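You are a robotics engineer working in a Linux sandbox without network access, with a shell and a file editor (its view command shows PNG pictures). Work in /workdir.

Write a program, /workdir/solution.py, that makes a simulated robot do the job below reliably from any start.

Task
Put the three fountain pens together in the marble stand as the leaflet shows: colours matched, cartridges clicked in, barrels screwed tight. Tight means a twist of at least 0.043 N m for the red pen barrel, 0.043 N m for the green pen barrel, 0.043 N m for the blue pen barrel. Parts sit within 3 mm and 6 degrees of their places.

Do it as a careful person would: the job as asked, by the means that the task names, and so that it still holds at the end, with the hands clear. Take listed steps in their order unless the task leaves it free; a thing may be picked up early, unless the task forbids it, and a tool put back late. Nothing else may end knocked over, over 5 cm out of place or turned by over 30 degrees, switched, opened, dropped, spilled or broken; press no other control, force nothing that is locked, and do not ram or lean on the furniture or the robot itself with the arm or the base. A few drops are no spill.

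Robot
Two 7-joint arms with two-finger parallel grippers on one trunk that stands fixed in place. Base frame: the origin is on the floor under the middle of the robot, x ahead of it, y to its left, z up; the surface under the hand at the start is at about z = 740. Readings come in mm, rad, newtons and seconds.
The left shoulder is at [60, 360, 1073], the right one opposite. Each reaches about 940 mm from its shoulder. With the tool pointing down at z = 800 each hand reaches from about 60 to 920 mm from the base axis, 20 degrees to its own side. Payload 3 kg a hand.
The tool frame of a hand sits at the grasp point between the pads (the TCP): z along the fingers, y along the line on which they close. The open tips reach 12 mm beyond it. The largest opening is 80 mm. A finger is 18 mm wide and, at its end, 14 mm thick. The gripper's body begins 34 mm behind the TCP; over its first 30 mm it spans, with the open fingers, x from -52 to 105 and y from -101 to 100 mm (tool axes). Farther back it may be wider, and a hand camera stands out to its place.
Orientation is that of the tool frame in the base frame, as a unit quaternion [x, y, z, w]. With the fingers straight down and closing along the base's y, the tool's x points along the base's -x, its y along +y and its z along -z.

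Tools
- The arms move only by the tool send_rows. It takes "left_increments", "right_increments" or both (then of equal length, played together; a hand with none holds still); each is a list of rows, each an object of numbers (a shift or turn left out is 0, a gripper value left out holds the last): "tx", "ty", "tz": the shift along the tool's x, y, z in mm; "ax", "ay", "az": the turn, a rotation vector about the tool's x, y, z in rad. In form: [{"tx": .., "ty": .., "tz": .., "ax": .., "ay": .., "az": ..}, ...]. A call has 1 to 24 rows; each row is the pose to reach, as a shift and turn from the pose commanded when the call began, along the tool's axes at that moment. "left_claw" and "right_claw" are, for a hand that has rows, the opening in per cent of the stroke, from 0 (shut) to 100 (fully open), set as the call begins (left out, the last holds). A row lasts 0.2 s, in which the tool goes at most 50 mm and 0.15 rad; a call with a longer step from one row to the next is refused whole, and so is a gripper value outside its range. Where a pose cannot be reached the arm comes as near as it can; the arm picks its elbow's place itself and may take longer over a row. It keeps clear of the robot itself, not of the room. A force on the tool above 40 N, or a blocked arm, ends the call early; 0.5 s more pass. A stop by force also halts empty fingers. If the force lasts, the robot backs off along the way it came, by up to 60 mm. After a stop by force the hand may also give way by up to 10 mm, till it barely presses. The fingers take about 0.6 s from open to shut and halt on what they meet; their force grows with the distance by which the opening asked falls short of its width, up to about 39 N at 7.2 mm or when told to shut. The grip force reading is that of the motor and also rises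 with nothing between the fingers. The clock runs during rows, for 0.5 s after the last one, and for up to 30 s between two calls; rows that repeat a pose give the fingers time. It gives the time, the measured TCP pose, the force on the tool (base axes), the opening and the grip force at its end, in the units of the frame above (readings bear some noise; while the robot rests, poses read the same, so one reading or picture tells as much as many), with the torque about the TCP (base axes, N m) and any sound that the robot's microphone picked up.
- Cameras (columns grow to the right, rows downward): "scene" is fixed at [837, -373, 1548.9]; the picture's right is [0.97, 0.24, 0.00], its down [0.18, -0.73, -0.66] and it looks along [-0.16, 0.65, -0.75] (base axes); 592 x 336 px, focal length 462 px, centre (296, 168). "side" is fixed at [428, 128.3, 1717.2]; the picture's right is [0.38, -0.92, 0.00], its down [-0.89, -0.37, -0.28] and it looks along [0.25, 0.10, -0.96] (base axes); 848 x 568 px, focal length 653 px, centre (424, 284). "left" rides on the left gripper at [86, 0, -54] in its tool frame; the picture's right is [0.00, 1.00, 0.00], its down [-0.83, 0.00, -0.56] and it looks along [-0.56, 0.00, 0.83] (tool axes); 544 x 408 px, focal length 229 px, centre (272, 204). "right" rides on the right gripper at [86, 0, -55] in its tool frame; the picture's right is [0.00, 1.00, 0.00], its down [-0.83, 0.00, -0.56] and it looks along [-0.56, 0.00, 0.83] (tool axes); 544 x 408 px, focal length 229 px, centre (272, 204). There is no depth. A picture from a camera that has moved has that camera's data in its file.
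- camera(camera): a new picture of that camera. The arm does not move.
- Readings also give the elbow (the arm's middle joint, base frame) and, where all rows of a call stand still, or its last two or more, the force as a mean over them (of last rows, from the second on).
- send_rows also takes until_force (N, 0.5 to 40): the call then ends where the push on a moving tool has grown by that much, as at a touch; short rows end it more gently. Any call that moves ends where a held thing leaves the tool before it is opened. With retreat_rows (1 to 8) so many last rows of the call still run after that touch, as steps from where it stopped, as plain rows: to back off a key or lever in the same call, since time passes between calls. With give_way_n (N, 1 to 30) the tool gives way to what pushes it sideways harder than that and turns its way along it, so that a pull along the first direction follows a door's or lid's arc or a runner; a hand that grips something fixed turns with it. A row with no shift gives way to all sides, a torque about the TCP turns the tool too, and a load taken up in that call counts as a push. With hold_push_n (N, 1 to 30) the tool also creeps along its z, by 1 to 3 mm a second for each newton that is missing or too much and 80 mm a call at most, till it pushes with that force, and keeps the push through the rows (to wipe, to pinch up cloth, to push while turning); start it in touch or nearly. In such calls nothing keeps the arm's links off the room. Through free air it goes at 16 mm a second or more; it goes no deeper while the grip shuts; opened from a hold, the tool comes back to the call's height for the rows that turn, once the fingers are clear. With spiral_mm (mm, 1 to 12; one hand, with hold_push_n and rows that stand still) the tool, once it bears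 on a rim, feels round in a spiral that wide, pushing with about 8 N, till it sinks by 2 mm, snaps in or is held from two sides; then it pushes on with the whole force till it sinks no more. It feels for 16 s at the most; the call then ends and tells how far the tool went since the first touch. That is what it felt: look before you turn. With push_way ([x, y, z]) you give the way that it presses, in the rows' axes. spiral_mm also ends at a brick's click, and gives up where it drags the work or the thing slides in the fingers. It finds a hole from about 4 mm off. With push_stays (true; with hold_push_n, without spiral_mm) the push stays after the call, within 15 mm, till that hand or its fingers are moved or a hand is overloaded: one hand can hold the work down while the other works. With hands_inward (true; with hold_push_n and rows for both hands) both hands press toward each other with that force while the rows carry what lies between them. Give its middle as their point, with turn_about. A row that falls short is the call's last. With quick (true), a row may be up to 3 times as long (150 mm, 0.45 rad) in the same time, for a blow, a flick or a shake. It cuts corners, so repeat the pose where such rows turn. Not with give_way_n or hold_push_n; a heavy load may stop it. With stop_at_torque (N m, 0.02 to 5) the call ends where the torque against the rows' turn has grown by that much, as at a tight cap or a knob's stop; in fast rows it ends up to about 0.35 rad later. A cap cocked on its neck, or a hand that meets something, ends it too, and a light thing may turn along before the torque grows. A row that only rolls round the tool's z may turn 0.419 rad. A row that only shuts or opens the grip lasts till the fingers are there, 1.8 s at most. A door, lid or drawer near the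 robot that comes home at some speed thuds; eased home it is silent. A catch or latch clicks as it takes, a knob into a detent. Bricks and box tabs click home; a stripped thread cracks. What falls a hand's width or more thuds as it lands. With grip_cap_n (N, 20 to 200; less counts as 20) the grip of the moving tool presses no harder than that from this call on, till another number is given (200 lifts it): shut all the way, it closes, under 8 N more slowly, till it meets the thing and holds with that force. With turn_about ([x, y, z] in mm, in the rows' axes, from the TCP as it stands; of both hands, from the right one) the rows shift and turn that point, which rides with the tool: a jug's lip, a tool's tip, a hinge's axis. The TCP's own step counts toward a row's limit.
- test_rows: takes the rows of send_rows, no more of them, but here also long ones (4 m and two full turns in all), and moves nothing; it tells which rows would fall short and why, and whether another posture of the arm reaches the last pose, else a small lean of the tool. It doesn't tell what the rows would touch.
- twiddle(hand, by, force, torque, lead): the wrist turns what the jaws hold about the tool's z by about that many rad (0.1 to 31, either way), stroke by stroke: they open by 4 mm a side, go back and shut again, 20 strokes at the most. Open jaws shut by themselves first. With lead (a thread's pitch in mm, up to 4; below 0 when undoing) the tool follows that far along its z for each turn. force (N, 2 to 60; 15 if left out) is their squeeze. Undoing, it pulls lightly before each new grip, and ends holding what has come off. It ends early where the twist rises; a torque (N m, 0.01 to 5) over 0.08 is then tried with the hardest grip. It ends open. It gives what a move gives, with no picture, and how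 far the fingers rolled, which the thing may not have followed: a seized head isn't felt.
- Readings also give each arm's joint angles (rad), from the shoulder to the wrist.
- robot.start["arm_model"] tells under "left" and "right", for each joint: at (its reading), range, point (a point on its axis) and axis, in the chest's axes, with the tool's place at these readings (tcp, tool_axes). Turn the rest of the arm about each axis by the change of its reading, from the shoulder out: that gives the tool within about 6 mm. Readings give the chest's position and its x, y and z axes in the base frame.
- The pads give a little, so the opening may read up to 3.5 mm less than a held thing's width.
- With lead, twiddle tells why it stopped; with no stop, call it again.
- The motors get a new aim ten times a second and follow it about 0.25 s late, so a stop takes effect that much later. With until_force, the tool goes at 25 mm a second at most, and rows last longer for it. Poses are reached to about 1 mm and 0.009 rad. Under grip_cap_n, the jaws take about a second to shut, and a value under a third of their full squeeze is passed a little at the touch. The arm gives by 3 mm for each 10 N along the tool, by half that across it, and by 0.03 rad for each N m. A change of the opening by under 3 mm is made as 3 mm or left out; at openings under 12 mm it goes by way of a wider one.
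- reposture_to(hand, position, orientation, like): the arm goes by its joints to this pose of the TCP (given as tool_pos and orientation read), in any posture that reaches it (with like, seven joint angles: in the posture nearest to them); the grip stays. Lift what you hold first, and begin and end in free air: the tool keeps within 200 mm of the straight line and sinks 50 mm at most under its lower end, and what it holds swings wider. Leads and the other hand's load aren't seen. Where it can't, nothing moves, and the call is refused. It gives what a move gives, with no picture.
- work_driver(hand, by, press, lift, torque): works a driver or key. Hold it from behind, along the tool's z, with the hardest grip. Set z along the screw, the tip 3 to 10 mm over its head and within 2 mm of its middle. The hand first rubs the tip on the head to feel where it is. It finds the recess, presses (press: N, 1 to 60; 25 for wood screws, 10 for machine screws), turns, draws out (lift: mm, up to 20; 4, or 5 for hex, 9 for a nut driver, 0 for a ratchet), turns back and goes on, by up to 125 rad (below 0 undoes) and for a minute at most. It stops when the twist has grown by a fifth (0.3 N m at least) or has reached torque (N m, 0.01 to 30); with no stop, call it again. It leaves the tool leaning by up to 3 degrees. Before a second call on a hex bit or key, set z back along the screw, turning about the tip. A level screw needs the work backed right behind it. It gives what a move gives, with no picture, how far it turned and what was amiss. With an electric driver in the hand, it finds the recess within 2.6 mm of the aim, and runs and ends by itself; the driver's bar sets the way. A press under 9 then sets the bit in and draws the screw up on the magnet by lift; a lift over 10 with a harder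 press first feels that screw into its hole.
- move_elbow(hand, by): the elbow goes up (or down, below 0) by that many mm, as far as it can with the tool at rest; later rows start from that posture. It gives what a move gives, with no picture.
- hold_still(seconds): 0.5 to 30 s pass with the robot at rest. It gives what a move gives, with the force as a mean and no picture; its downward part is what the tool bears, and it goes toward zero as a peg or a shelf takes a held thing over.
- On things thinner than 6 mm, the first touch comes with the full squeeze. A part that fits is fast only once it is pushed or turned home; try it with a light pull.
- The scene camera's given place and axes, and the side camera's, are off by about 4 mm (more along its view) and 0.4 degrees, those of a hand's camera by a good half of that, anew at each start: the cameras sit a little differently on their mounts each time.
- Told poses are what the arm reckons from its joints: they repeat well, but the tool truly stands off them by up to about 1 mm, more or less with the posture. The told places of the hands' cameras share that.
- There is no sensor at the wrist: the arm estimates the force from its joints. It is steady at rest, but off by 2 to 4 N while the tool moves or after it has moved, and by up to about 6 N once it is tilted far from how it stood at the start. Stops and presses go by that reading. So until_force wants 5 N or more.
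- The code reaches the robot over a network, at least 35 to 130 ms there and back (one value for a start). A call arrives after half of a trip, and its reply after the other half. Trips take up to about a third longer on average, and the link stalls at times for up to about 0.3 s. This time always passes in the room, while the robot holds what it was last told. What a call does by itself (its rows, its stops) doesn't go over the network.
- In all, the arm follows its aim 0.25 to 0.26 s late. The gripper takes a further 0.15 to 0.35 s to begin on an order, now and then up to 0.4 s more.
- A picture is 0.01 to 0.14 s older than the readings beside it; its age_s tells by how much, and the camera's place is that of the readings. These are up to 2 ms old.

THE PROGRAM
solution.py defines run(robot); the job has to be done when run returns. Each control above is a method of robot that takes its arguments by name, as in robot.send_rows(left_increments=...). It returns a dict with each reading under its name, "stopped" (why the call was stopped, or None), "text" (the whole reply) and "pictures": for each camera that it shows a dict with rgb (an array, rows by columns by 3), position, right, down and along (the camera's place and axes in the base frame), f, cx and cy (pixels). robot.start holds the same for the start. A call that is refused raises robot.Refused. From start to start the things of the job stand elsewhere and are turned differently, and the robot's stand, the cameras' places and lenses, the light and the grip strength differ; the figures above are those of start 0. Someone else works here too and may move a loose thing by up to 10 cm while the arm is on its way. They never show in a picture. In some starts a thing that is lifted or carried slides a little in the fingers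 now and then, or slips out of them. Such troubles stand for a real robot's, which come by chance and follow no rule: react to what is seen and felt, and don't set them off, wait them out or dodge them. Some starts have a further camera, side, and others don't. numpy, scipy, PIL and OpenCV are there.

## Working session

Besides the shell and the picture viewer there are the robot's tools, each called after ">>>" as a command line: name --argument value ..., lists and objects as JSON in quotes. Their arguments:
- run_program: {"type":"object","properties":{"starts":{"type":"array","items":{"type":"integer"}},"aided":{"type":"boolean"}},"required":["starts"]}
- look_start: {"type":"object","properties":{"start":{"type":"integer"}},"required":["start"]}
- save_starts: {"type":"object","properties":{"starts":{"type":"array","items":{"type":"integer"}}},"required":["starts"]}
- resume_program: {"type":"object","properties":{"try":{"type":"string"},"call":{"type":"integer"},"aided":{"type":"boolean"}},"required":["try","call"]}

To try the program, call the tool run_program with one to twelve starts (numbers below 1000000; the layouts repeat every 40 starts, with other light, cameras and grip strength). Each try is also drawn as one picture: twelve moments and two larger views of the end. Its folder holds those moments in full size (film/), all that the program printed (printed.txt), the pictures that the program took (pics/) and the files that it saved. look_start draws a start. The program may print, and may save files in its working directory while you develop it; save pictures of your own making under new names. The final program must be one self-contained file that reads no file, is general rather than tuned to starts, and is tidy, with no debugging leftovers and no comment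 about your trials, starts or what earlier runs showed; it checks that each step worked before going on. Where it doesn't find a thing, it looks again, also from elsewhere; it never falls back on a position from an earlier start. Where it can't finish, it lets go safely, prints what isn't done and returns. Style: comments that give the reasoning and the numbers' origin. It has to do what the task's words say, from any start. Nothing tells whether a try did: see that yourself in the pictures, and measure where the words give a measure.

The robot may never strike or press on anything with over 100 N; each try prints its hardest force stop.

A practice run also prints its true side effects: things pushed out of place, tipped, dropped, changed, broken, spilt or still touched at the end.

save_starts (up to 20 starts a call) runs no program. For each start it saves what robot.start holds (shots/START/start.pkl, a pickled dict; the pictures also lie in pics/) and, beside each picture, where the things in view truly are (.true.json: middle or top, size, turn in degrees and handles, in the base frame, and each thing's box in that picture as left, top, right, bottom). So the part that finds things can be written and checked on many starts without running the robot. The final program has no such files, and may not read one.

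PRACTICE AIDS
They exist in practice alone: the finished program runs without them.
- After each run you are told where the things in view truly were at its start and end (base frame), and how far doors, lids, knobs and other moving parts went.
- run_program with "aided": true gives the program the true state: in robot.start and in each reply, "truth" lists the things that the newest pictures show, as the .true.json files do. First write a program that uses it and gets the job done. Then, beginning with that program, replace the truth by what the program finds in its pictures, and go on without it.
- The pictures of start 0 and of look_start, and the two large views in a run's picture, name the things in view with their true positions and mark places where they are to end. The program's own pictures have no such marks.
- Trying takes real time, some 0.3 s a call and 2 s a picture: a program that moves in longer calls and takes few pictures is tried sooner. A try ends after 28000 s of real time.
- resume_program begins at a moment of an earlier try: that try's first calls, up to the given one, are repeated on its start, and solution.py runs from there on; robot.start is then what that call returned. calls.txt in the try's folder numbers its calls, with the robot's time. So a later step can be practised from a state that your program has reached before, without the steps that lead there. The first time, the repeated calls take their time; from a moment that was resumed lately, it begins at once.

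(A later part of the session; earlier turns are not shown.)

>>> run_program --starts '[1093,1094,1104,1105,1106,1107,1108,1109,1110,1111,1112,1113]'

```text
start 1093: the program ran to its end; ended at 984 s after 528 calls; force stops 0; side effects: none; picture: runs/035_start1093/film.png
truly, at the start (base frame, mm): marble pen stand middle [771.0, 170.0, 771.0], turned 107.0 degrees; red nib section middle [743.0, 337.0, 761.0], turned -88.0 degrees; green nib section middle [740.0, 437.0, 761.0], turned -88.0 degrees; blue nib section middle [741.0, 387.0, 761.0], turned -88.0 degrees; red ink cartridge middle [729.0, -46.0, 775.0], turned -165.0 degrees; red pen barrel middle [790.0, -81.0, 805.0], turned -165.0 degrees; green ink cartridge middle [742.0, -94.0, 775.0], turned -165.0 degrees; green pen barrel middle [764.0, 15.0, 805.0], turned -165.0 degrees; blue ink cartridge middle [716.0, 2.0, 775.0], turned -165.0 degrees; blue pen barrel middle [777.0, -33.0, 805.0], turned -165.0 degrees; shop door lever middle [389.0, 572.0, 1021.0], turned to -0.0 degrees (shut 0.0, open 40.0); dispenser cheek middle [670.0, -225.0, 766.0], turned -97.0 degrees; dispenser cheek middle [705.0, -165.0, 766.0], turned -83.0 degrees; pen rest middle [750.0, 387.0, 749.0], turned -88.0 degrees; spindle knob middle [670.0, -320.0, 756.0], turned 180.0 degrees; peg block middle [753.0, -39.0, 759.0], turned -75.0 degrees
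truly, at the end (base frame, mm): marble pen stand middle [771.0, 170.0, 771.0], turned 107.0 degrees; red nib section middle [792.0, 105.0, 797.0], turned 144.0 degrees; green nib section middle [771.0, 169.0, 797.0], turned 106.0 degrees; blue nib section middle [751.0, 234.0, 797.0], turned 151.0 degrees; red ink cartridge middle [792.0, 105.0, 846.0], turned 35.0 degrees; red pen barrel middle [792.0, 105.0, 860.0], turned 111.0 degrees; green ink cartridge middle [771.0, 169.0, 846.0], turned 46.0 degrees; green pen barrel middle [771.0, 169.0, 860.0], turned 153.0 degrees; blue ink cartridge middle [751.0, 234.0, 846.0], turned 62.0 degrees; blue pen barrel middle [751.0, 234.0, 860.0], turned 63.0 degrees; shop door lever middle [389.0, 572.0, 1021.0], turned to -0.0 degrees (shut 0.0, open 40.0); tape spindle middle [670.0, -420.0, 809.0], turned 180.0 degrees; spindle knob middle [670.0, -320.0, 756.0], turned 180.0 degrees; dispenser cheek middle [670.0, -225.0, 766.0], turned -97.0 degrees; dispenser cheek middle [705.0, -165.0, 766.0], turned -83.0 degrees
truly, parts that move: shop door lever turns from 0 (shut) to 40 (open) degrees: -0 at the start, -0 to -0 on the way, -0 at the end
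984 all three pens are put together
end t=984 calls=528 pics=77 real=1238 cpu=76

start 1094: the program ran to its end; ended at 933 s after 503 calls; force stops 0; side effects: none; picture: runs/035_start1094/film.png
truly, at the start (base frame, mm): marble pen stand middle [754.0, 327.0, 771.0], turned -98.0 degrees; red nib section middle [572.0, 302.0, 761.0], turned -114.0 degrees; green nib section middle [612.0, 394.0, 761.0], turned -114.0 degrees; blue nib section middle [592.0, 348.0, 761.0], turned -114.0 degrees; red ink cartridge middle [676.0, 109.0, 775.0], turned -168.0 degrees; red pen barrel middle [736.0, 71.0, 805.0], turned -168.0 degrees; green ink cartridge middle [687.0, 61.0, 775.0], turned -168.0 degrees; green pen barrel middle [715.0, 169.0, 805.0], turned -168.0 degrees; blue ink cartridge middle [666.0, 158.0, 775.0], turned -168.0 degrees; blue pen barrel middle [725.0, 120.0, 805.0], turned -168.0 degrees; shop door lever middle [389.0, 622.0, 1021.0], turned to -0.0 degrees (shut 0.0, open 40.0); pen rest middle [600.0, 344.0, 749.0], turned -114.0 degrees; dispenser cheek middle [705.0, -115.0, 766.0], turned -83.0 degrees; dispenser cheek middle [670.0, -175.0, 766.0], turned -97.0 degrees; peg block middle [701.0, 115.0, 759.0], turned -78.0 degrees; shop door middle [100.0, 622.0, 999.0], turned to 0.0 degrees (shut 0.0, open 100.0)
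truly, at the end (base frame, mm): marble pen stand middle [754.0, 327.0, 771.0], turned -98.0 degrees; red nib section middle [763.0, 395.0, 797.0], turned 156.0 degrees; green nib section middle [754.0, 327.0, 797.0], turned 118.0 degrees; blue nib section middle [745.0, 260.0, 797.0], turned 149.0 degrees; red ink cartridge middle [762.0, 395.0, 846.0], turned 56.0 degrees; red pen barrel middle [762.0, 395.0, 860.0], turned 109.0 degrees; green ink cartridge middle [754.0, 327.0, 846.0], turned 30.0 degrees; green pen barrel middle [754.0, 327.0, 860.0], turned 109.0 degrees; blue ink cartridge middle [745.0, 260.0, 846.0], turned 62.0 degrees; blue pen barrel middle [745.0, 260.0, 860.0], turned 63.0 degrees; shop door lever middle [389.0, 622.0, 1021.0], turned to -0.0 degrees (shut 0.0, open 40.0); pen rest middle [600.0, 343.0, 749.0], turned -114.0 degrees; tape spindle middle [670.0, -370.0, 809.0], turned -180.0 degrees; dispenser cheek middle [670.0, -175.0, 766.0], turned -97.0 degrees; spindle knob middle [670.0, -270.0, 756.0], turned -180.0 degrees
truly, parts that move: shop door lever turns from 0 (shut) to 40 (open) degrees: -0 at the start, -0 to -0 on the way, -0 at the end; shop door turns from 0 (shut) to 100 (open) degrees: 0 at the start, 0 to 0 on the way, 0 at the end
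933 all three pens are put together
end t=933 calls=503 pics=72 real=1123 cpu=67

start 1104: the program ran to its end; ended at 931 s after 518 calls; force stops 0; side effects: none; picture: runs/035_start1104/film.png
truly, at the start (base frame, mm): marble pen stand middle [749.0, 232.0, 771.0], turned -95.0 degrees; red nib section middle [645.0, 187.0, 761.0], turned -79.0 degrees; green nib section middle [626.0, 285.0, 761.0], turned -79.0 degrees; blue nib section middle [636.0, 236.0, 761.0], turned -79.0 degrees; red ink cartridge middle [694.0, -53.0, 775.0], turned 176.0 degrees; red pen barrel middle [740.0, -106.0, 805.0], turned 176.0 degrees; green ink cartridge middle [690.0, -103.0, 775.0], turned 176.0 degrees; green pen barrel middle [746.0, -6.0, 805.0], turned 176.0 degrees; blue ink cartridge middle [697.0, -3.0, 775.0], turned 176.0 degrees; blue pen barrel middle [743.0, -56.0, 805.0], turned 176.0 degrees; dispenser cheek middle [670.0, -225.0, 766.0], turned -97.0 degrees; dispenser cheek middle [705.0, -165.0, 766.0], turned -83.0 degrees; spindle knob middle [670.0, -320.0, 756.0], turned 180.0 degrees; tape spindle middle [670.0, -420.0, 809.0], turned 180.0 degrees; pen rest middle [645.0, 238.0, 749.0], turned -79.0 degrees; peg block middle [718.0, -54.0, 759.0], turned -94.0 degrees
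truly, at the end (base frame, mm): marble pen stand middle [749.0, 232.0, 771.0], turned -95.0 degrees; red nib section middle [755.0, 300.0, 797.0], turned 163.0 degrees; green nib section middle [749.0, 232.0, 797.0], turned 117.0 degrees; blue nib section middle [743.0, 164.0, 797.0], turned 123.0 degrees; red ink cartridge middle [755.0, 300.0, 846.0], turned 72.0 degrees; red pen barrel middle [755.0, 300.0, 860.0], turned 109.0 degrees; green ink cartridge middle [749.0, 232.0, 846.0], turned 30.0 degrees; green pen barrel middle [749.0, 232.0, 860.0], turned 19.0 degrees; blue ink cartridge middle [743.0, 164.0, 846.0], turned 81.0 degrees; blue pen barrel middle [743.0, 164.0, 860.0], turned 78.0 degrees; shop door lever middle [389.0, 572.0, 1021.0], turned to -0.0 degrees (shut 0.0, open 40.0); tape spindle middle [670.0, -420.0, 809.0], turned 180.0 degrees; spindle knob middle [670.0, -320.0, 756.0], turned 180.0 degrees; pen rest middle [645.0, 237.0, 749.0], turned -79.0 degrees; dispenser cheek middle [670.0, -225.0, 766.0], turned -97.0 degrees; dispenser cheek middle [705.0, -165.0, 766.0], turned -83.0 degrees
truly, parts that move: shop door lever turns from 0 (shut) to 40 (open) degrees: -0 at the start, -0 to -0 on the way, -0 at the end
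584 the green barrel found nothing to rest on
931 all three pens are put together
end t=931 calls=518 pics=77 real=1216 cpu=78

start 1105: the program ran to its end; ended at 980 s after 524 calls; force stops 0; side effects: none; picture: runs/035_start1105/film.png
truly, at the start (base frame, mm): marble pen stand middle [780.0, 235.0, 771.0], turned 128.0 degrees; red nib section middle [736.0, 405.0, 761.0], turned -73.0 degrees; green nib section middle [707.0, 500.0, 761.0], turned -73.0 degrees; blue nib section middle [721.0, 453.0, 761.0], turned -73.0 degrees; red ink cartridge middle [572.0, 100.0, 775.0], turned 175.0 degrees; red pen barrel middle [617.0, 46.0, 805.0], turned 175.0 degrees; green ink cartridge middle [568.0, 50.0, 775.0], turned 175.0 degrees; green pen barrel middle [627.0, 145.0, 805.0], turned 175.0 degrees; blue ink cartridge middle [577.0, 150.0, 775.0], turned 175.0 degrees; blue pen barrel middle [622.0, 95.0, 805.0], turned 175.0 degrees; peg block middle [597.0, 98.0, 759.0], turned -95.0 degrees; dispenser cheek middle [705.0, -115.0, 766.0], turned -83.0 degrees; shop door lever middle [389.0, 622.0, 1021.0], turned to -0.0 degrees (shut 0.0, open 40.0); dispenser cheek middle [670.0, -175.0, 766.0], turned -97.0 degrees; tape rail middle [800.0, -150.0, 752.0], turned -95.0 degrees; spindle knob middle [670.0, -270.0, 756.0], turned -180.0 degrees
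truly, at the end (base frame, mm): marble pen stand middle [780.0, 235.0, 771.0], turned 128.0 degrees; red nib section middle [821.0, 181.0, 797.0], turned 149.0 degrees; green nib section middle [779.0, 235.0, 797.0], turned 118.0 degrees; blue nib section middle [738.0, 288.0, 797.0], turned 103.0 degrees; red ink cartridge middle [821.0, 181.0, 846.0], turned 19.0 degrees; red pen barrel middle [821.0, 181.0, 860.0], turned -5.0 degrees; green ink cartridge middle [779.0, 235.0, 846.0], turned 27.0 degrees; green pen barrel middle [779.0, 235.0, 860.0], turned -11.0 degrees; blue ink cartridge middle [738.0, 288.0, 846.0], turned 12.0 degrees; blue pen barrel middle [738.0, 288.0, 860.0], turned 19.0 degrees; shop door lever middle [389.0, 622.0, 1021.0], turned to -0.0 degrees (shut 0.0, open 40.0); tape spindle middle [670.0, -370.0, 809.0], turned -180.0 degrees; peg block middle [597.0, 98.0, 759.0], turned -95.0 degrees; dispenser cheek middle [670.0, -175.0, 766.0], turned -97.0 degrees; spindle knob middle [670.0, -270.0, 756.0], turned -180.0 degrees
truly, parts that move: shop door lever turns from 0 (shut) to 40 (open) degrees: -0 at the start, -0 to -0 on the way, -0 at the end
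980 all three pens are put together
end t=980 calls=524 pics=72 real=1223 cpu=65

start 1106: the program ran to its end; ended at 930 s after 502 calls; force stops 0; side effects: none; picture: runs/035_start1106/film.png
truly, at the start (base frame, mm): marble pen stand middle [777.0, 324.0, 771.0], turned -102.0 degrees; red nib section middle [611.0, 298.0, 761.0], turned -106.0 degrees; green nib section middle [639.0, 394.0, 761.0], turned -106.0 degrees; blue nib section middle [625.0, 346.0, 761.0], turned -106.0 degrees; red ink cartridge middle [594.0, 150.0, 775.0], turned 161.0 degrees; red pen barrel middle [625.0, 86.0, 805.0], turned 161.0 degrees; green ink cartridge middle [577.0, 103.0, 775.0], turned 161.0 degrees; green pen barrel middle [658.0, 181.0, 805.0], turned 161.0 degrees; blue ink cartridge middle [611.0, 197.0, 775.0], turned 161.0 degrees; blue pen barrel middle [641.0, 134.0, 805.0], turned 161.0 degrees; shop door lever middle [389.0, 672.0, 1021.0], turned to -0.0 degrees (shut 0.0, open 40.0); dispenser cheek middle [670.0, -125.0, 766.0], turned -97.0 degrees; dispenser cheek middle [705.0, -65.0, 766.0], turned -83.0 degrees; pen rest middle [633.0, 343.0, 749.0], turned -106.0 degrees; peg block middle [618.0, 142.0, 759.0], turned -109.0 degrees; spindle knob middle [670.0, -220.0, 756.0], turned 180.0 degrees
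truly, at the end (base frame, mm): marble pen stand middle [777.0, 324.0, 771.0], turned -102.0 degrees; red nib section middle [791.0, 390.0, 797.0], turned 172.0 degrees; green nib section middle [776.0, 324.0, 797.0], turned 105.0 degrees; blue nib section middle [762.0, 258.0, 797.0], turned 101.0 degrees; red ink cartridge middle [791.0, 390.0, 846.0], turned 66.0 degrees; red pen barrel middle [791.0, 390.0, 860.0], turned 116.0 degrees; green ink cartridge middle [776.0, 324.0, 846.0], turned -19.0 degrees; green pen barrel middle [776.0, 324.0, 860.0], turned -27.0 degrees; blue ink cartridge middle [762.0, 258.0, 846.0], turned 65.0 degrees; blue pen barrel middle [762.0, 258.0, 860.0], turned 3.0 degrees; shop door lever middle [389.0, 672.0, 1021.0], turned to -0.0 degrees (shut 0.0, open 40.0); pen rest middle [633.0, 342.0, 749.0], turned -106.0 degrees; tape spindle middle [670.0, -320.0, 809.0], turned 180.0 degrees; peg block middle [618.0, 142.0, 759.0], turned -109.0 degrees; spindle knob middle [670.0, -220.0, 756.0], turned 180.0 degrees; dispenser cheek middle [670.0, -125.0, 766.0], turned -97.0 degrees
truly, parts that move: shop door lever turns from 0 (shut) to 40 (open) degrees: -0 at the start, -0 to -0 on the way, -0 at the end
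930 all three pens are put together
end t=930 calls=502 pics=72 real=1136 cpu=72

start 1107: the program ran to its end; ended at 1009 s after 525 calls; force stops 0; side effects: none; picture: runs/035_start1107/film.png
truly, at the start (base frame, mm): marble pen stand middle [794.0, 165.0, 771.0], turned -81.0 degrees; red nib section middle [657.0, 147.0, 761.0], turned -87.0 degrees; green nib section middle [651.0, 247.0, 761.0], turned -87.0 degrees; blue nib section middle [654.0, 197.0, 761.0], turned -87.0 degrees; red ink cartridge middle [591.0, -40.0, 775.0], turned 178.0 degrees; red pen barrel middle [639.0, -92.0, 805.0], turned 178.0 degrees; green ink cartridge middle [590.0, -90.0, 775.0], turned 178.0 degrees; green pen barrel middle [643.0, 8.0, 805.0], turned 178.0 degrees; blue ink cartridge middle [593.0, 10.0, 775.0], turned 178.0 degrees; blue pen barrel middle [641.0, -42.0, 805.0], turned 178.0 degrees; dispenser cheek middle [670.0, -225.0, 766.0], turned -97.0 degrees; dispenser cheek middle [705.0, -165.0, 766.0], turned -83.0 degrees; spindle knob middle [670.0, -320.0, 756.0], turned 180.0 degrees; peg block middle [616.0, -41.0, 759.0], turned -92.0 degrees; tape spindle middle [670.0, -420.0, 809.0], turned 180.0 degrees; pen rest middle [663.0, 197.0, 749.0], turned -87.0 degrees
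truly, at the end (base frame, mm): marble pen stand middle [794.0, 165.0, 771.0], turned -81.0 degrees; red nib section middle [784.0, 232.0, 797.0], turned 167.0 degrees; green nib section middle [795.0, 165.0, 797.0], turned 89.0 degrees; blue nib section middle [805.0, 98.0, 797.0], turned 122.0 degrees; red ink cartridge middle [784.0, 232.0, 846.0], turned 68.0 degrees; red pen barrel middle [784.0, 232.0, 860.0], turned 154.0 degrees; green ink cartridge middle [795.0, 165.0, 846.0], turned 25.0 degrees; green pen barrel middle [795.0, 165.0, 860.0], turned 34.0 degrees; blue ink cartridge middle [805.0, 98.0, 846.0], turned 75.0 degrees; blue pen barrel middle [805.0, 98.0, 860.0], turned -16.0 degrees; shop door lever middle [389.0, 572.0, 1021.0], turned to -0.0 degrees (shut 0.0, open 40.0); tape spindle middle [670.0, -420.0, 809.0], turned 180.0 degrees; spindle knob middle [670.0, -320.0, 756.0], turned 180.0 degrees; dispenser cheek middle [670.0, -225.0, 766.0], turned -97.0 degrees; pen rest middle [663.0, 198.0, 749.0], turned -87.0 degrees; dispenser cheek middle [705.0, -165.0, 766.0], turned -83.0 degrees
truly, parts that move: shop door lever turns from 0 (shut) to 40 (open) degrees: -0 at the start, -0 to -0 on the way, -0 at the end
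1009 all three pens are put together
end t=1009 calls=525 pics=75 real=1245 cpu=77

start 1108: the program ran to its end; ended at 971 s after 516 calls; force stops 0; side effects: none; picture: runs/035_start1108/film.png
truly, at the start (base frame, mm): marble pen stand middle [778.0, 187.0, 771.0], turned 44.0 degrees; red nib section middle [597.0, 163.0, 761.0], turned -88.0 degrees; green nib section middle [594.0, 263.0, 761.0], turned -88.0 degrees; blue nib section middle [595.0, 213.0, 761.0], turned -88.0 degrees; red ink cartridge middle [603.0, 3.0, 775.0], turned 158.0 degrees; red pen barrel middle [630.0, -62.0, 805.0], turned 158.0 degrees; green ink cartridge middle [584.0, -43.0, 775.0], turned 158.0 degrees; green pen barrel middle [668.0, 30.0, 805.0], turned 158.0 degrees; blue ink cartridge middle [622.0, 49.0, 775.0], turned 158.0 degrees; blue pen barrel middle [649.0, -16.0, 805.0], turned 158.0 degrees; dispenser cheek middle [705.0, -165.0, 766.0], turned -83.0 degrees; pen rest middle [604.0, 214.0, 749.0], turned -88.0 degrees; dispenser cheek middle [670.0, -225.0, 766.0], turned -97.0 degrees; spindle knob middle [670.0, -320.0, 756.0], turned 180.0 degrees; tape rail middle [800.0, -200.0, 752.0], turned -95.0 degrees; shop door lever middle [389.0, 572.0, 1021.0], turned to -0.0 degrees (shut 0.0, open 40.0)
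truly, at the end (base frame, mm): marble pen stand middle [778.0, 187.0, 771.0], turned 44.0 degrees; red nib section middle [728.0, 140.0, 797.0], turned 97.0 degrees; green nib section middle [777.0, 187.0, 797.0], turned 122.0 degrees; blue nib section middle [826.0, 235.0, 797.0], turned 146.0 degrees; red ink cartridge middle [728.0, 140.0, 846.0], turned 23.0 degrees; red pen barrel middle [728.0, 140.0, 860.0], turned 19.0 degrees; green ink cartridge middle [777.0, 187.0, 846.0], turned -21.0 degrees; green pen barrel middle [777.0, 187.0, 860.0], turned 18.0 degrees; blue ink cartridge middle [826.0, 235.0, 846.0], turned 99.0 degrees; blue pen barrel middle [826.0, 235.0, 860.0], turned 6.0 degrees; shop door lever middle [389.0, 572.0, 1021.0], turned to -0.0 degrees (shut 0.0, open 40.0); tape spindle middle [670.0, -420.0, 809.0], turned 180.0 degrees; pen rest middle [604.0, 212.0, 749.0], turned -88.0 degrees; spindle knob middle [670.0, -320.0, 756.0], turned 180.0 degrees; dispenser cheek middle [670.0, -225.0, 766.0], turned -97.0 degrees; dispenser cheek middle [705.0, -165.0, 766.0], turned -83.0 degrees
truly, parts that move: shop door lever turns from 0 (shut) to 40 (open) degrees: -0 at the start, -0 to -0 on the way, -0 at the end
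971 all three pens are put together
end t=971 calls=516 pics=72 real=1186 cpu=74

start 1109: the program ran to its end; ended at 1278 s after 690 calls; force stops 0; side effects: none; picture: runs/035_start1109/film.png
truly, at the start (base frame, mm): marble pen stand middle [743.0, 187.0, 771.0], turned -92.0 degrees; red nib section middle [579.0, 281.0, 761.0], turned -99.0 degrees; green nib section middle [596.0, 380.0, 761.0], turned -99.0 degrees; blue nib section middle [588.0, 330.0, 761.0], turned -99.0 degrees; red ink cartridge middle [621.0, -51.0, 775.0], turned -144.0 degrees; red pen barrel middle [691.0, -62.0, 805.0], turned -144.0 degrees; green ink cartridge middle [650.0, -91.0, 775.0], turned -144.0 degrees; green pen barrel middle [632.0, 19.0, 805.0], turned -144.0 degrees; blue ink cartridge middle [592.0, -10.0, 775.0], turned -144.0 degrees; blue pen barrel middle [662.0, -21.0, 805.0], turned -144.0 degrees; dispenser cheek middle [705.0, -165.0, 766.0], turned -83.0 degrees; peg block middle [641.0, -36.0, 759.0], turned -54.0 degrees; dispenser cheek middle [670.0, -225.0, 766.0], turned -97.0 degrees; pen rest middle [597.0, 329.0, 749.0], turned -99.0 degrees; shop door lever middle [389.0, 572.0, 1021.0], turned to -0.0 degrees (shut 0.0, open 40.0); spindle knob middle [670.0, -320.0, 756.0], turned 180.0 degrees
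truly, at the end (base frame, mm): marble pen stand middle [743.0, 187.0, 771.0], turned -92.0 degrees; red nib section middle [745.0, 255.0, 797.0], turned 115.0 degrees; green nib section middle [742.0, 187.0, 797.0], turned 117.0 degrees; blue nib section middle [740.0, 119.0, 797.0], turned 120.0 degrees; red ink cartridge middle [745.0, 255.0, 846.0], turned 26.0 degrees; red pen barrel middle [745.0, 255.0, 860.0], turned 111.0 degrees; green ink cartridge middle [742.0, 187.0, 846.0], turned 56.0 degrees; green pen barrel middle [742.0, 187.0, 860.0], turned 80.0 degrees; blue ink cartridge middle [740.0, 119.0, 846.0], turned 71.0 degrees; blue pen barrel middle [740.0, 119.0, 860.0], turned 132.0 degrees; shop door lever middle [389.0, 572.0, 1021.0], turned to -0.0 degrees (shut 0.0, open 40.0); pen rest middle [596.0, 328.0, 749.0], turned -100.0 degrees; tape spindle middle [670.0, -420.0, 809.0], turned 180.0 degrees; spindle knob middle [670.0, -320.0, 756.0], turned 180.0 degrees; dispenser cheek middle [670.0, -225.0, 766.0], turned -97.0 degrees; dispenser cheek middle [705.0, -165.0, 766.0], turned -83.0 degrees
truly, parts that move: shop door lever turns from 0 (shut) to 40 (open) degrees: -0 at the start, -0 to -0 on the way, -0 at the end
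372 the right hand shut to 0.0 mm, not on the green cartridge
386 the right hand shut to 0.0 mm, not on the green cartridge
427 the right hand shut to 0.0 mm, not on the green cartridge
474 the green cartridge is not where it was
551 the green cartridge is nowhere to be seen
1278 all three pens are put together
end t=1278 calls=690 pics=113 real=1436 cpu=105

start 1110: the program ran to its end; ended at 1113 s after 562 calls; force stops 0; side effects: none; picture: runs/035_start1110/film.png
truly, at the start (base frame, mm): marble pen stand middle [791.0, 16.0, 771.0], turned 85.0 degrees; red nib section middle [662.0, 219.0, 761.0], turned -105.0 degrees; green nib section middle [688.0, 315.0, 761.0], turned -105.0 degrees; blue nib section middle [675.0, 267.0, 761.0], turned -105.0 degrees; red ink cartridge middle [614.0, 38.0, 775.0], turned 146.0 degrees; red pen barrel middle [628.0, -31.0, 805.0], turned 146.0 degrees; green ink cartridge middle [586.0, -3.0, 775.0], turned 146.0 degrees; green pen barrel middle [683.0, 52.0, 805.0], turned 146.0 degrees; blue ink cartridge middle [642.0, 80.0, 775.0], turned 146.0 degrees; blue pen barrel middle [656.0, 11.0, 805.0], turned 146.0 degrees; dispenser cheek middle [670.0, -225.0, 766.0], turned -97.0 degrees; dispenser cheek middle [705.0, -165.0, 766.0], turned -83.0 degrees; peg block middle [635.0, 24.0, 759.0], turned -124.0 degrees; pen rest middle [684.0, 265.0, 749.0], turned -105.0 degrees; spindle knob middle [670.0, -320.0, 756.0], turned -180.0 degrees; tape rail middle [800.0, -200.0, 752.0], turned -95.0 degrees
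truly, at the end (base frame, mm): marble pen stand middle [791.0, 16.0, 771.0], turned 84.0 degrees; red nib section middle [785.0, -52.0, 797.0], turned 105.0 degrees; green nib section middle [791.0, 16.0, 797.0], turned 49.0 degrees; blue nib section middle [797.0, 83.0, 797.0], turned 71.0 degrees; red ink cartridge middle [785.0, -52.0, 846.0], turned 19.0 degrees; red pen barrel middle [785.0, -52.0, 860.0], turned -10.0 degrees; green ink cartridge middle [791.0, 16.0, 846.0], turned -35.0 degrees; green pen barrel middle [791.0, 16.0, 860.0], turned 73.0 degrees; blue ink cartridge middle [797.0, 83.0, 846.0], turned 65.0 degrees; blue pen barrel middle [797.0, 83.0, 860.0], turned -11.0 degrees; shop door lever middle [389.0, 572.0, 1021.0], turned to -0.0 degrees (shut 0.0, open 40.0); tape spindle middle [670.0, -420.0, 809.0], turned -180.0 degrees; spindle knob middle [670.0, -320.0, 756.0], turned -180.0 degrees; dispenser cheek middle [670.0, -225.0, 766.0], turned -97.0 degrees; pen rest middle [683.0, 263.0, 749.0], turned -105.0 degrees; dispenser cheek middle [705.0, -165.0, 766.0], turned -83.0 degrees
truly, parts that move: shop door lever turns from 0 (shut) to 40 (open) degrees: -0 at the start, -0 to -0 on the way, -0 at the end
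1113 all three pens are put together
end t=1113 calls=562 pics=72 real=1381 cpu=67

start 1111: the program ran to its end; ended at 972 s after 516 calls; force stops 0; side effects: none; picture: runs/035_start1111/film.png
truly, at the start (base frame, mm): marble pen stand middle [772.0, 227.0, 771.0], turned -59.0 degrees; red nib section middle [571.0, 362.0, 761.0], turned -114.0 degrees; green nib section middle [611.0, 454.0, 761.0], turned -114.0 degrees; blue nib section middle [591.0, 408.0, 761.0], turned -114.0 degrees; red ink cartridge middle [588.0, 119.0, 775.0], turned -165.0 degrees; red pen barrel middle [650.0, 84.0, 805.0], turned -165.0 degrees; green ink cartridge middle [601.0, 71.0, 775.0], turned -165.0 degrees; green pen barrel middle [624.0, 180.0, 805.0], turned -165.0 degrees; blue ink cartridge middle [575.0, 167.0, 775.0], turned -165.0 degrees; blue pen barrel middle [637.0, 132.0, 805.0], turned -165.0 degrees; shop door lever middle [389.0, 672.0, 1021.0], turned to -0.0 degrees (shut 0.0, open 40.0); pen rest middle [599.0, 404.0, 749.0], turned -114.0 degrees; dispenser cheek middle [670.0, -125.0, 766.0], turned -97.0 degrees; peg block middle [613.0, 126.0, 759.0], turned -75.0 degrees; dispenser cheek middle [705.0, -65.0, 766.0], turned -83.0 degrees; spindle knob middle [670.0, -220.0, 756.0], turned -180.0 degrees
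truly, at the end (base frame, mm): marble pen stand middle [772.0, 227.0, 771.0], turned -59.0 degrees; red nib section middle [736.0, 285.0, 797.0], turned 140.0 degrees; green nib section middle [771.0, 227.0, 797.0], turned 116.0 degrees; blue nib section middle [807.0, 169.0, 797.0], turned 152.0 degrees; red ink cartridge middle [736.0, 285.0, 846.0], turned 42.0 degrees; red pen barrel middle [736.0, 285.0, 860.0], turned 81.0 degrees; green ink cartridge middle [771.0, 227.0, 846.0], turned 5.0 degrees; green pen barrel middle [771.0, 227.0, 860.0], turned 51.0 degrees; blue ink cartridge middle [807.0, 169.0, 846.0], turned 106.0 degrees; blue pen barrel middle [807.0, 169.0, 860.0], turned 16.0 degrees; shop door lever middle [389.0, 672.0, 1021.0], turned to -0.0 degrees (shut 0.0, open 40.0); pen rest middle [599.0, 403.0, 749.0], turned -114.0 degrees; tape spindle middle [670.0, -320.0, 809.0], turned -180.0 degrees; peg block middle [613.0, 126.0, 759.0], turned -75.0 degrees; spindle knob middle [670.0, -220.0, 756.0], turned -180.0 degrees; dispenser cheek middle [670.0, -125.0, 766.0], turned -97.0 degrees
truly, parts that move: shop door lever turns from 0 (shut) to 40 (open) degrees: -0 at the start, -0 to -0 on the way, -0 at the end
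972 all three pens are put together
end t=972 calls=516 pics=72 real=1234 cpu=70

start 1112: the program ran to its end; ended at 972 s after 531 calls; force stops 0; side effects: none; picture: runs/035_start1112/film.png
truly, at the start (base frame, mm): marble pen stand middle [761.0, 335.0, 771.0], turned -123.0 degrees; red nib section middle [603.0, 213.0, 761.0], turned -82.0 degrees; green nib section middle [590.0, 312.0, 761.0], turned -82.0 degrees; blue nib section middle [597.0, 263.0, 761.0], turned -82.0 degrees; red ink cartridge middle [572.0, 89.0, 775.0], turned 177.0 degrees; red pen barrel middle [619.0, 37.0, 805.0], turned 177.0 degrees; green ink cartridge middle [569.0, 39.0, 775.0], turned 177.0 degrees; green pen barrel middle [624.0, 137.0, 805.0], turned 177.0 degrees; blue ink cartridge middle [574.0, 139.0, 775.0], turned 177.0 degrees; blue pen barrel middle [622.0, 87.0, 805.0], turned 177.0 degrees; shop door lever middle [389.0, 622.0, 1021.0], turned to -0.0 degrees (shut 0.0, open 40.0); dispenser cheek middle [705.0, -115.0, 766.0], turned -83.0 degrees; dispenser cheek middle [670.0, -175.0, 766.0], turned -97.0 degrees; peg block middle [597.0, 88.0, 759.0], turned -93.0 degrees; tape rail middle [800.0, -150.0, 752.0], turned -95.0 degrees; spindle knob middle [670.0, -270.0, 756.0], turned -180.0 degrees
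truly, at the end (base frame, mm): marble pen stand middle [761.0, 335.0, 771.0], turned -123.0 degrees; red nib section middle [798.0, 392.0, 797.0], turned 169.0 degrees; green nib section middle [761.0, 335.0, 797.0], turned -177.0 degrees; blue nib section middle [724.0, 278.0, 797.0], turned 5.0 degrees; red ink cartridge middle [798.0, 392.0, 846.0], turned 75.0 degrees; red pen barrel middle [798.0, 392.0, 860.0], turned 134.0 degrees; green ink cartridge middle [761.0, 335.0, 846.0], turned 60.0 degrees; green pen barrel middle [761.0, 335.0, 860.0], turned 16.0 degrees; blue ink cartridge middle [724.0, 278.0, 846.0], turned -92.0 degrees; blue pen barrel middle [724.0, 278.0, 860.0], turned 18.0 degrees; shop door lever middle [389.0, 622.0, 1021.0], turned to -0.0 degrees (shut 0.0, open 40.0); pen rest middle [605.0, 265.0, 749.0], turned -82.0 degrees; tape spindle middle [670.0, -370.0, 809.0], turned -180.0 degrees; peg block middle [597.0, 88.0, 759.0], turned -93.0 degrees; dispenser cheek middle [670.0, -175.0, 766.0], turned -97.0 degrees; spindle knob middle [670.0, -270.0, 756.0], turned -180.0 degrees
truly, parts that move: shop door lever turns from 0 (shut) to 40 (open) degrees: -0 at the start, -0 to -0 on the way, -0 at the end
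295 something is in the way of the left hand at the red cartridge
972 all three pens are put together
end t=972 calls=531 pics=80 real=1166 cpu=69

start 1113: the program ran to its end; ended at 1380 s after 738 calls; force stops 1, the hardest at 40 N; side effects: none; picture: runs/035_start1113/film.png
truly, at the start (base frame, mm): marble pen stand middle [777.0, -16.0, 771.0], turned 89.0 degrees; red nib section middle [752.0, 256.0, 761.0], turned -89.0 degrees; green nib section middle [751.0, 356.0, 761.0], turned -89.0 degrees; blue nib section middle [751.0, 306.0, 761.0], turned -89.0 degrees; red ink cartridge middle [605.0, 69.0, 775.0], turned -152.0 degrees; red pen barrel middle [673.0, 49.0, 805.0], turned -152.0 degrees; green ink cartridge middle [629.0, 25.0, 775.0], turned -152.0 degrees; green pen barrel middle [626.0, 137.0, 805.0], turned -152.0 degrees; blue ink cartridge middle [582.0, 113.0, 775.0], turned -152.0 degrees; blue pen barrel middle [649.0, 93.0, 805.0], turned -152.0 degrees; shop door lever middle [389.0, 572.0, 1021.0], turned to -0.0 degrees (shut 0.0, open 40.0); dispenser cheek middle [670.0, -225.0, 766.0], turned -97.0 degrees; dispenser cheek middle [705.0, -165.0, 766.0], turned -83.0 degrees; spindle knob middle [670.0, -320.0, 756.0], turned 180.0 degrees; tape spindle middle [670.0, -420.0, 809.0], turned 180.0 degrees; peg block middle [627.0, 81.0, 759.0], turned -62.0 degrees
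truly, at the end (base frame, mm): marble pen stand middle [777.0, -16.0, 771.0], turned 89.0 degrees; red nib section middle [776.0, -84.0, 797.0], turned -173.0 degrees; green nib section middle [777.0, -16.0, 797.0], turned 165.0 degrees; blue nib section middle [777.0, 52.0, 797.0], turned 172.0 degrees; red ink cartridge middle [776.0, -84.0, 846.0], turned 48.0 degrees; red pen barrel middle [776.0, -84.0, 860.0], turned 63.0 degrees; green ink cartridge middle [777.0, -16.0, 846.0], turned 99.0 degrees; green pen barrel middle [777.0, -16.0, 860.0], turned 114.0 degrees; blue ink cartridge middle [777.0, 52.0, 846.0], turned 79.0 degrees; blue pen barrel middle [777.0, 52.0, 860.0], turned 82.0 degrees; shop door lever middle [389.0, 572.0, 1021.0], turned to -0.0 degrees (shut 0.0, open 40.0); tape spindle middle [670.0, -420.0, 809.0], turned 180.0 degrees; spindle knob middle [670.0, -320.0, 756.0], turned 180.0 degrees; dispenser cheek middle [670.0, -225.0, 766.0], turned -97.0 degrees; dispenser cheek middle [705.0, -165.0, 766.0], turned -83.0 degrees; peg block middle [627.0, 81.0, 759.0], turned -62.0 degrees
truly, parts that move: shop door lever turns from 0 (shut) to 40 (open) degrees: -0 at the start, -0 to -0 on the way, -0 at the end
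326 the right hand shut to 0.0 mm, not on the red cartridge
340 the right hand shut to 0.0 mm, not on the red cartridge
377 the right hand shut to 0.0 mm, not on the red cartridge
445 the right hand shut to 0.0 mm, not on the red cartridge
445 the red cartridge has slipped out of the left hand
1380 all three pens are put together
end t=1380 calls=738 pics=89 real=1581 cpu=102
```

```bash
cd /workdir && cp -r src src_v6 && ls && ls runs | tail -15 && cat dev/lg.sh && wc -l src/*
```

```text
dev
final.py
final_v4.py
pics
runs
shots
solution.py
src
src_v1
src_v2
src_v3
src_v4
src_v5
src_v6
start0
034_start1011
034_start1012
034_start1056
035_start1093
035_start1094
035_start1104
035_start1105
035_start1106
035_start1107
035_start1108
035_start1109
035_start1110
035_start1111
035_start1112
035_start1113
# usage: lg.sh run t0 t1 [width]
awk -v a=$2 -v b=$3 '$1>=a && $1<=b' /workdir/runs/$1/log.txt | grep -v '#[0-9]*       [lr] ' | grep -v ' have \(stand\|[a-z]* barrel@.*80[45]\|[a-z]* cartridge@.*77[45]\)' | cut -c1-${4:-150} | sed 's/  */ /g'
  107 src/a_head.py
  150 src/b_kit.py
  241 src/c_vision.py
  257 src/d_arm.py
  370 src/e_scene.py
  521 src/f_job.py
 1646 total
```

```bash
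cd /workdir && cat src/a_head.py src/b_kit.py
```

```text
"""Assembles three fountain pens in their marble stand, in the leaflet's order.

All lengths are mm, angles rad, forces N, in the robot's base frame unless said otherwise.
"""
import collections
import copy
import itertools
import re

import cv2
import numpy as np
from scipy.spatial.transform import Rotation

X, Y, UP = np.eye(3)
DEGREE = np.pi / 180
TABLE = 740.0                       # height of the work surface, from the task


class Trouble(Exception):
    """A step did not work out; the text says what was seen or felt."""


# ---------------------------------------------------------------------------------------------
# Geometry

def turn(vector):
    return Rotation.from_rotvec(vector).as_matrix()


def turn_of(matrix):
    return Rotation.from_matrix(matrix).as_rotvec()


def norm(v):
    return float(np.linalg.norm(v))


def unit(v):
    return v / np.linalg.norm(v, axis=-1, keepdims=True)


def level(v):
    return v * [1, 1, 0]


def bearing(v):
    return np.arctan2(v[1], v[0])


def frame(z, x):
    """The axes with this z, and with x as near to the given one as can be."""
    z = unit(np.asarray(z, float))
    x = unit(x - z * (z @ x))
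    return np.array([x, np.cross(z, x), z]).T


class Pose:
    """A place and three axes (the columns). a @ b is b, given in a's axes, in the outer ones."""

    def __init__(self, place, axes):
        self.place, self.axes = np.array(place, float), np.array(axes, float)

    def __matmul__(self, other):
        return other.put(self.carry(other.place), self.axes @ other.axes)

    def put(self, place, axes):
        twin = copy.copy(self)
        twin.place, twin.axes = place, axes
        return twin

    def shifted(self, shift):
        return self.put(self.place + shift, self.axes)

    def inverse(self):
        return Pose(-self.place @ self.axes, self.axes.T)

    def carry(self, points):
        return self.place + points @ self.axes.T

    def local(self, points):
        return (points - self.place) @ self.axes

    @property
    def axis(self):
        return self.axes[:, 2]

    def at(self, along):
        return self.place + along * self.axis


def upright(place, spin=0.0):
    return Pose(place, turn(spin * UP))


class Hull:
    """The convex outline, seen from above, of some places: how far they reach in 24 directions."""
    WAYS = turn(np.outer(np.arange(24) * np.pi / 12, UP)) @ X

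    def __init__(self, places):
        reach = np.asarray(places) @ self.WAYS.T
        self.bounds = reach.max(0)
        self.middle = self.bounds @ self.WAYS / 12

    def excess(self, points):
        return (points @ self.WAYS.T - self.bounds).max(-1)


# ---------------------------------------------------------------------------------------------
# The kit. Every part is round, so it is given by its radius along its axis. The axis runs from
# the nib's end to the barrel's, and 0 is the part's middle.

COLOURS = ('red', 'green', 'blue')              # the sockets' order along the stand's x
KINDS = ('section', 'cartridge', 'barrel')      # the leaflet's order
HALF_LENGTH = {'section': 31.0, 'cartridge': 30.0, 'barrel': 44.0}
RADIUS = {'section': 7.5, 'cartridge': 3.5, 'barrel': 7.5}
# The coloured stretch of each part, as (place on the axis, radius). Only this is looked for:
# gold, black and white change too much with the light and with what lies behind them.
PAINT = {
    'section': [(-10.5, 4.5), (5.0, 5.8), (5.0, 7.3), (16.4, 7.3)],
    'cartridge': [(-22.0, 3.45), (29.3, 3.45), (29.3, 0.0)],
    'barrel': [(-44.0, 7.25), (15.0, 7.25), (31.0, 6.75), (44.2, 5.3)],
    'ring': [(0.0, 16.7), (1.0, 16.7), (8.0, 0.0)],
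}
SOCKET_PITCH = 68.0
RING_HEIGHT = TABLE + 22.5          # the coloured rings lie on the marble
RIM_HEIGHT = TABLE + 62.0           # top of the brass sockets
RACK_HEIGHT = TABLE + 21.0          # cartridges stand 16 deep in it, barrels on pegs on it
# Height of each part's middle as it is laid out, and when it has been set into its pen.
LAID_OUT = {'section': TABLE + 21.3, 'cartridge': RACK_HEIGHT + 14.0, 'barrel': RACK_HEIGHT + 44.0}
SEATED = {'section': RIM_HEIGHT - 5.0, 'cartridge': RIM_HEIGHT + 44.0, 'barrel': RIM_HEIGHT + 61.0}
THREAD_TURNS, THREAD_PITCH = 4.0, 0.75          # from resting on the thread to the barrel's stop


def outline(profile, eye, spacing, sunk=False):
    """Points on the edge of a round coloured shape seen from eye, both in the shape's axes, and
    beside each point one a little along the edge and one a little inside the colour."""
    across = max(np.hypot(eye[0], eye[1]), 1e-6)
    if profile[-1][0] == profile[-2][0] and eye[2] - profile[-1][0] < across / 2:
        profile = profile[:-1]      # seen at under 27 degrees, a glossy flat end mirrors the room

    def point(s, r, phi):
        phi = phi + bearing(eye)
        return np.stack(np.broadcast_arrays(r * np.cos(phi), r * np.sin(phi), s), -1)

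    # Each band of the surface faces the eye within an angle +-seen around the eye's bearing.
    bands = list(zip(profile, profile[1:]))
    seen = [np.arccos(np.clip((r0 * (s1 - s0) + (r1 - r0) * (eye[2] - s0))
                              / max(across * (s1 - s0), 1e-9), -1, 1))
            for (s0, r0), (s1, r1) in bands]
    edge, along, inside = [], [], []
    for i, ((s0, r0), (s1, r1)) in enumerate(bands):
        if 0 < seen[i] < np.pi:     # the band's two flanks
            count = max(2, int((s1 - s0) / spacing))
            t = (np.arange(count) + 0.5) / count
            for phi in (seen[i], -seen[i]):
                s, r = s0 + t * (s1 - s0), r0 + t * (r1 - r0)
                edge.append(point(s, r, phi))
                along.append(point(s + 0.01 * (s1 - s0), r + 0.01 * (r1 - r0), phi))
                inside.append(point(s, r, 0.7 * phi))
    for i, (s, r) in enumerate(profile):    # the arcs where a band in sight meets one that isn't
        below, above = ([0.0] + seen)[i], (seen + [0.0])[i]
        low, high = sorted((below, above))
        count = int(r * (high - low) / spacing + 0.5)
        # The colour goes on beyond a step, and beyond a lower end that is seen from below or in a hole.
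        step = sum(s == other for other, radius in profile if radius) > 1 or (i == 0 and (sunk or eye[2] < s))
        if count and not step:
            s_in, r_in = profile[i - 1 if below > above else i + 1]
            for side in (1, -1):
                phi = side * (low + (high - low) * (np.arange(count) + 0.5) / count)
                edge.append(point(s, r, phi))
                along.append(point(s, r, phi + 0.02))
                inside.append(point(s + 0.05 * (s_in - s), r + 0.05 * (r_in - r), phi))
    if not edge:
        return np.zeros((3, 0, 3))
    return np.array([np.concatenate(part) for part in (edge, along, inside)])


class Thing(Pose):
    """A part or the stand: its middle, its axes (z is its own axis) and its coloured shapes."""

    def __init__(self, kind, colour, place, axes, sunk=0.0, pivot=0.0):
        super().__init__(place, axes)
        self.kind, self.colour = kind, colour
        self.sunk = sunk            # so much of its lower end is hidden in a hole
        self.pivot = pivot          # the place on its axis that it would tilt about
        self.fallen = False         # then its height and tilt are not known beforehand
        self.examined = False       # whether it has been looked at from near by

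    def __str__(self):
        return f'{self.colour} {self.kind}' if self.colour else self.kind

    @property
    def name(self):
        return self.kind, self.colour

    @property
    def stands(self):
        return self.axis[2] > 0.9

    def moved(self, step):
        """A copy that is shifted by step[:3] and turned by step[3:], along its own axes."""
        axes = self.axes @ turn(step[3:])
        return self.put(self.carry(step[:3] + self.pivot * UP) - self.pivot * axes[:, 2], axes)

    def shapes(self):
        """(colour, offset, profile) of each coloured shape."""
        if self.kind == 'stand':
            return [(c, X * SOCKET_PITCH * (i - 1), PAINT['ring']) for i, c in enumerate(COLOURS)]
        low = self.sunk - HALF_LENGTH[self.kind]
        profile = PAINT[self.kind]
        first = max(i for i, (s, _) in enumerate(profile) if i == 0 or s <= low)
        start = (max(low, profile[first][0]), profile[first][1])
        return [(self.colour, np.zeros(3), [start] + profile[first + 1:])]

    def outlines(self, eye, spacing):
        """(colour, outline) of each of its shapes. eye and the outlines are in its own axes."""
        return [(colour, outline(profile, eye - offset, spacing, self.sunk > 0) + offset)
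                for colour, offset, profile in self.shapes()]

    def balls(self):
        """Rows of (x, y, z, radius) that fill the thing, for keeping clear of it."""
        if self.kind == 'stand':    # a slab of 200 by 60 with three tubes of 16 across
            local = [(x, y, 0, 0) for x in range(-100, 101, 10) for y in range(-30, 31, 10)]
            local += [(SOCKET_PITCH * i, 0, RIM_HEIGHT - RING_HEIGHT - z, 8)
                      for i in (-1, 0, 1) for z in range(7, 40, 6)]
        else:
            radius = RADIUS[self.kind]
            end = HALF_LENGTH[self.kind] - radius
            local = [(0, 0, s, radius) for s in np.linspace(-end, end, 13)]
            if self.kind == 'section':      # only its step is that thick
                local = [(0, 0, s, radius if 8 < s < 16 else 4.0 + 2.0 * (s > -12)) for s in range(-27, 26, 4)]
        local = np.array(local, float)
        return np.column_stack([self.carry(local[:, :3]), local[:, 3]])


def laid_out(kind, colour, spin=0.0):
    """A part as it lies in the tray or stands in the rack, yet without its place on the table."""
    if kind == 'section':
        return Thing(kind, colour, LAID_OUT[kind] * UP, frame(turn(spin * UP) @ X, UP))
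    sunk = max(RACK_HEIGHT - LAID_OUT[kind] + HALF_LENGTH[kind], 0.0)
    return Thing(kind, colour, LAID_OUT[kind] * UP, np.eye(3), sunk)


def fallen(kind, colour, height, axis):
    """A part that has been let go of, yet without its place on the table."""
    part = Thing(kind, colour, height * UP, frame(axis, UP if axis[2] == 0 else X))
    part.fallen = True
    return part


def seated(stand, kind, colour):
    """A part in its pen. The section is loose in its socket, so the pen tilts about the rim."""
    middle = stand.carry(X * SOCKET_PITCH * (COLOURS.index(colour) - 1)) + (SEATED[kind] - RING_HEIGHT) * UP
    sunk = {'section': 36.0, 'cartridge': 12.0, 'barrel': 0.0}[kind]
    return Thing(kind, colour, middle, np.eye(3), sunk, RIM_HEIGHT - SEATED[kind])
```

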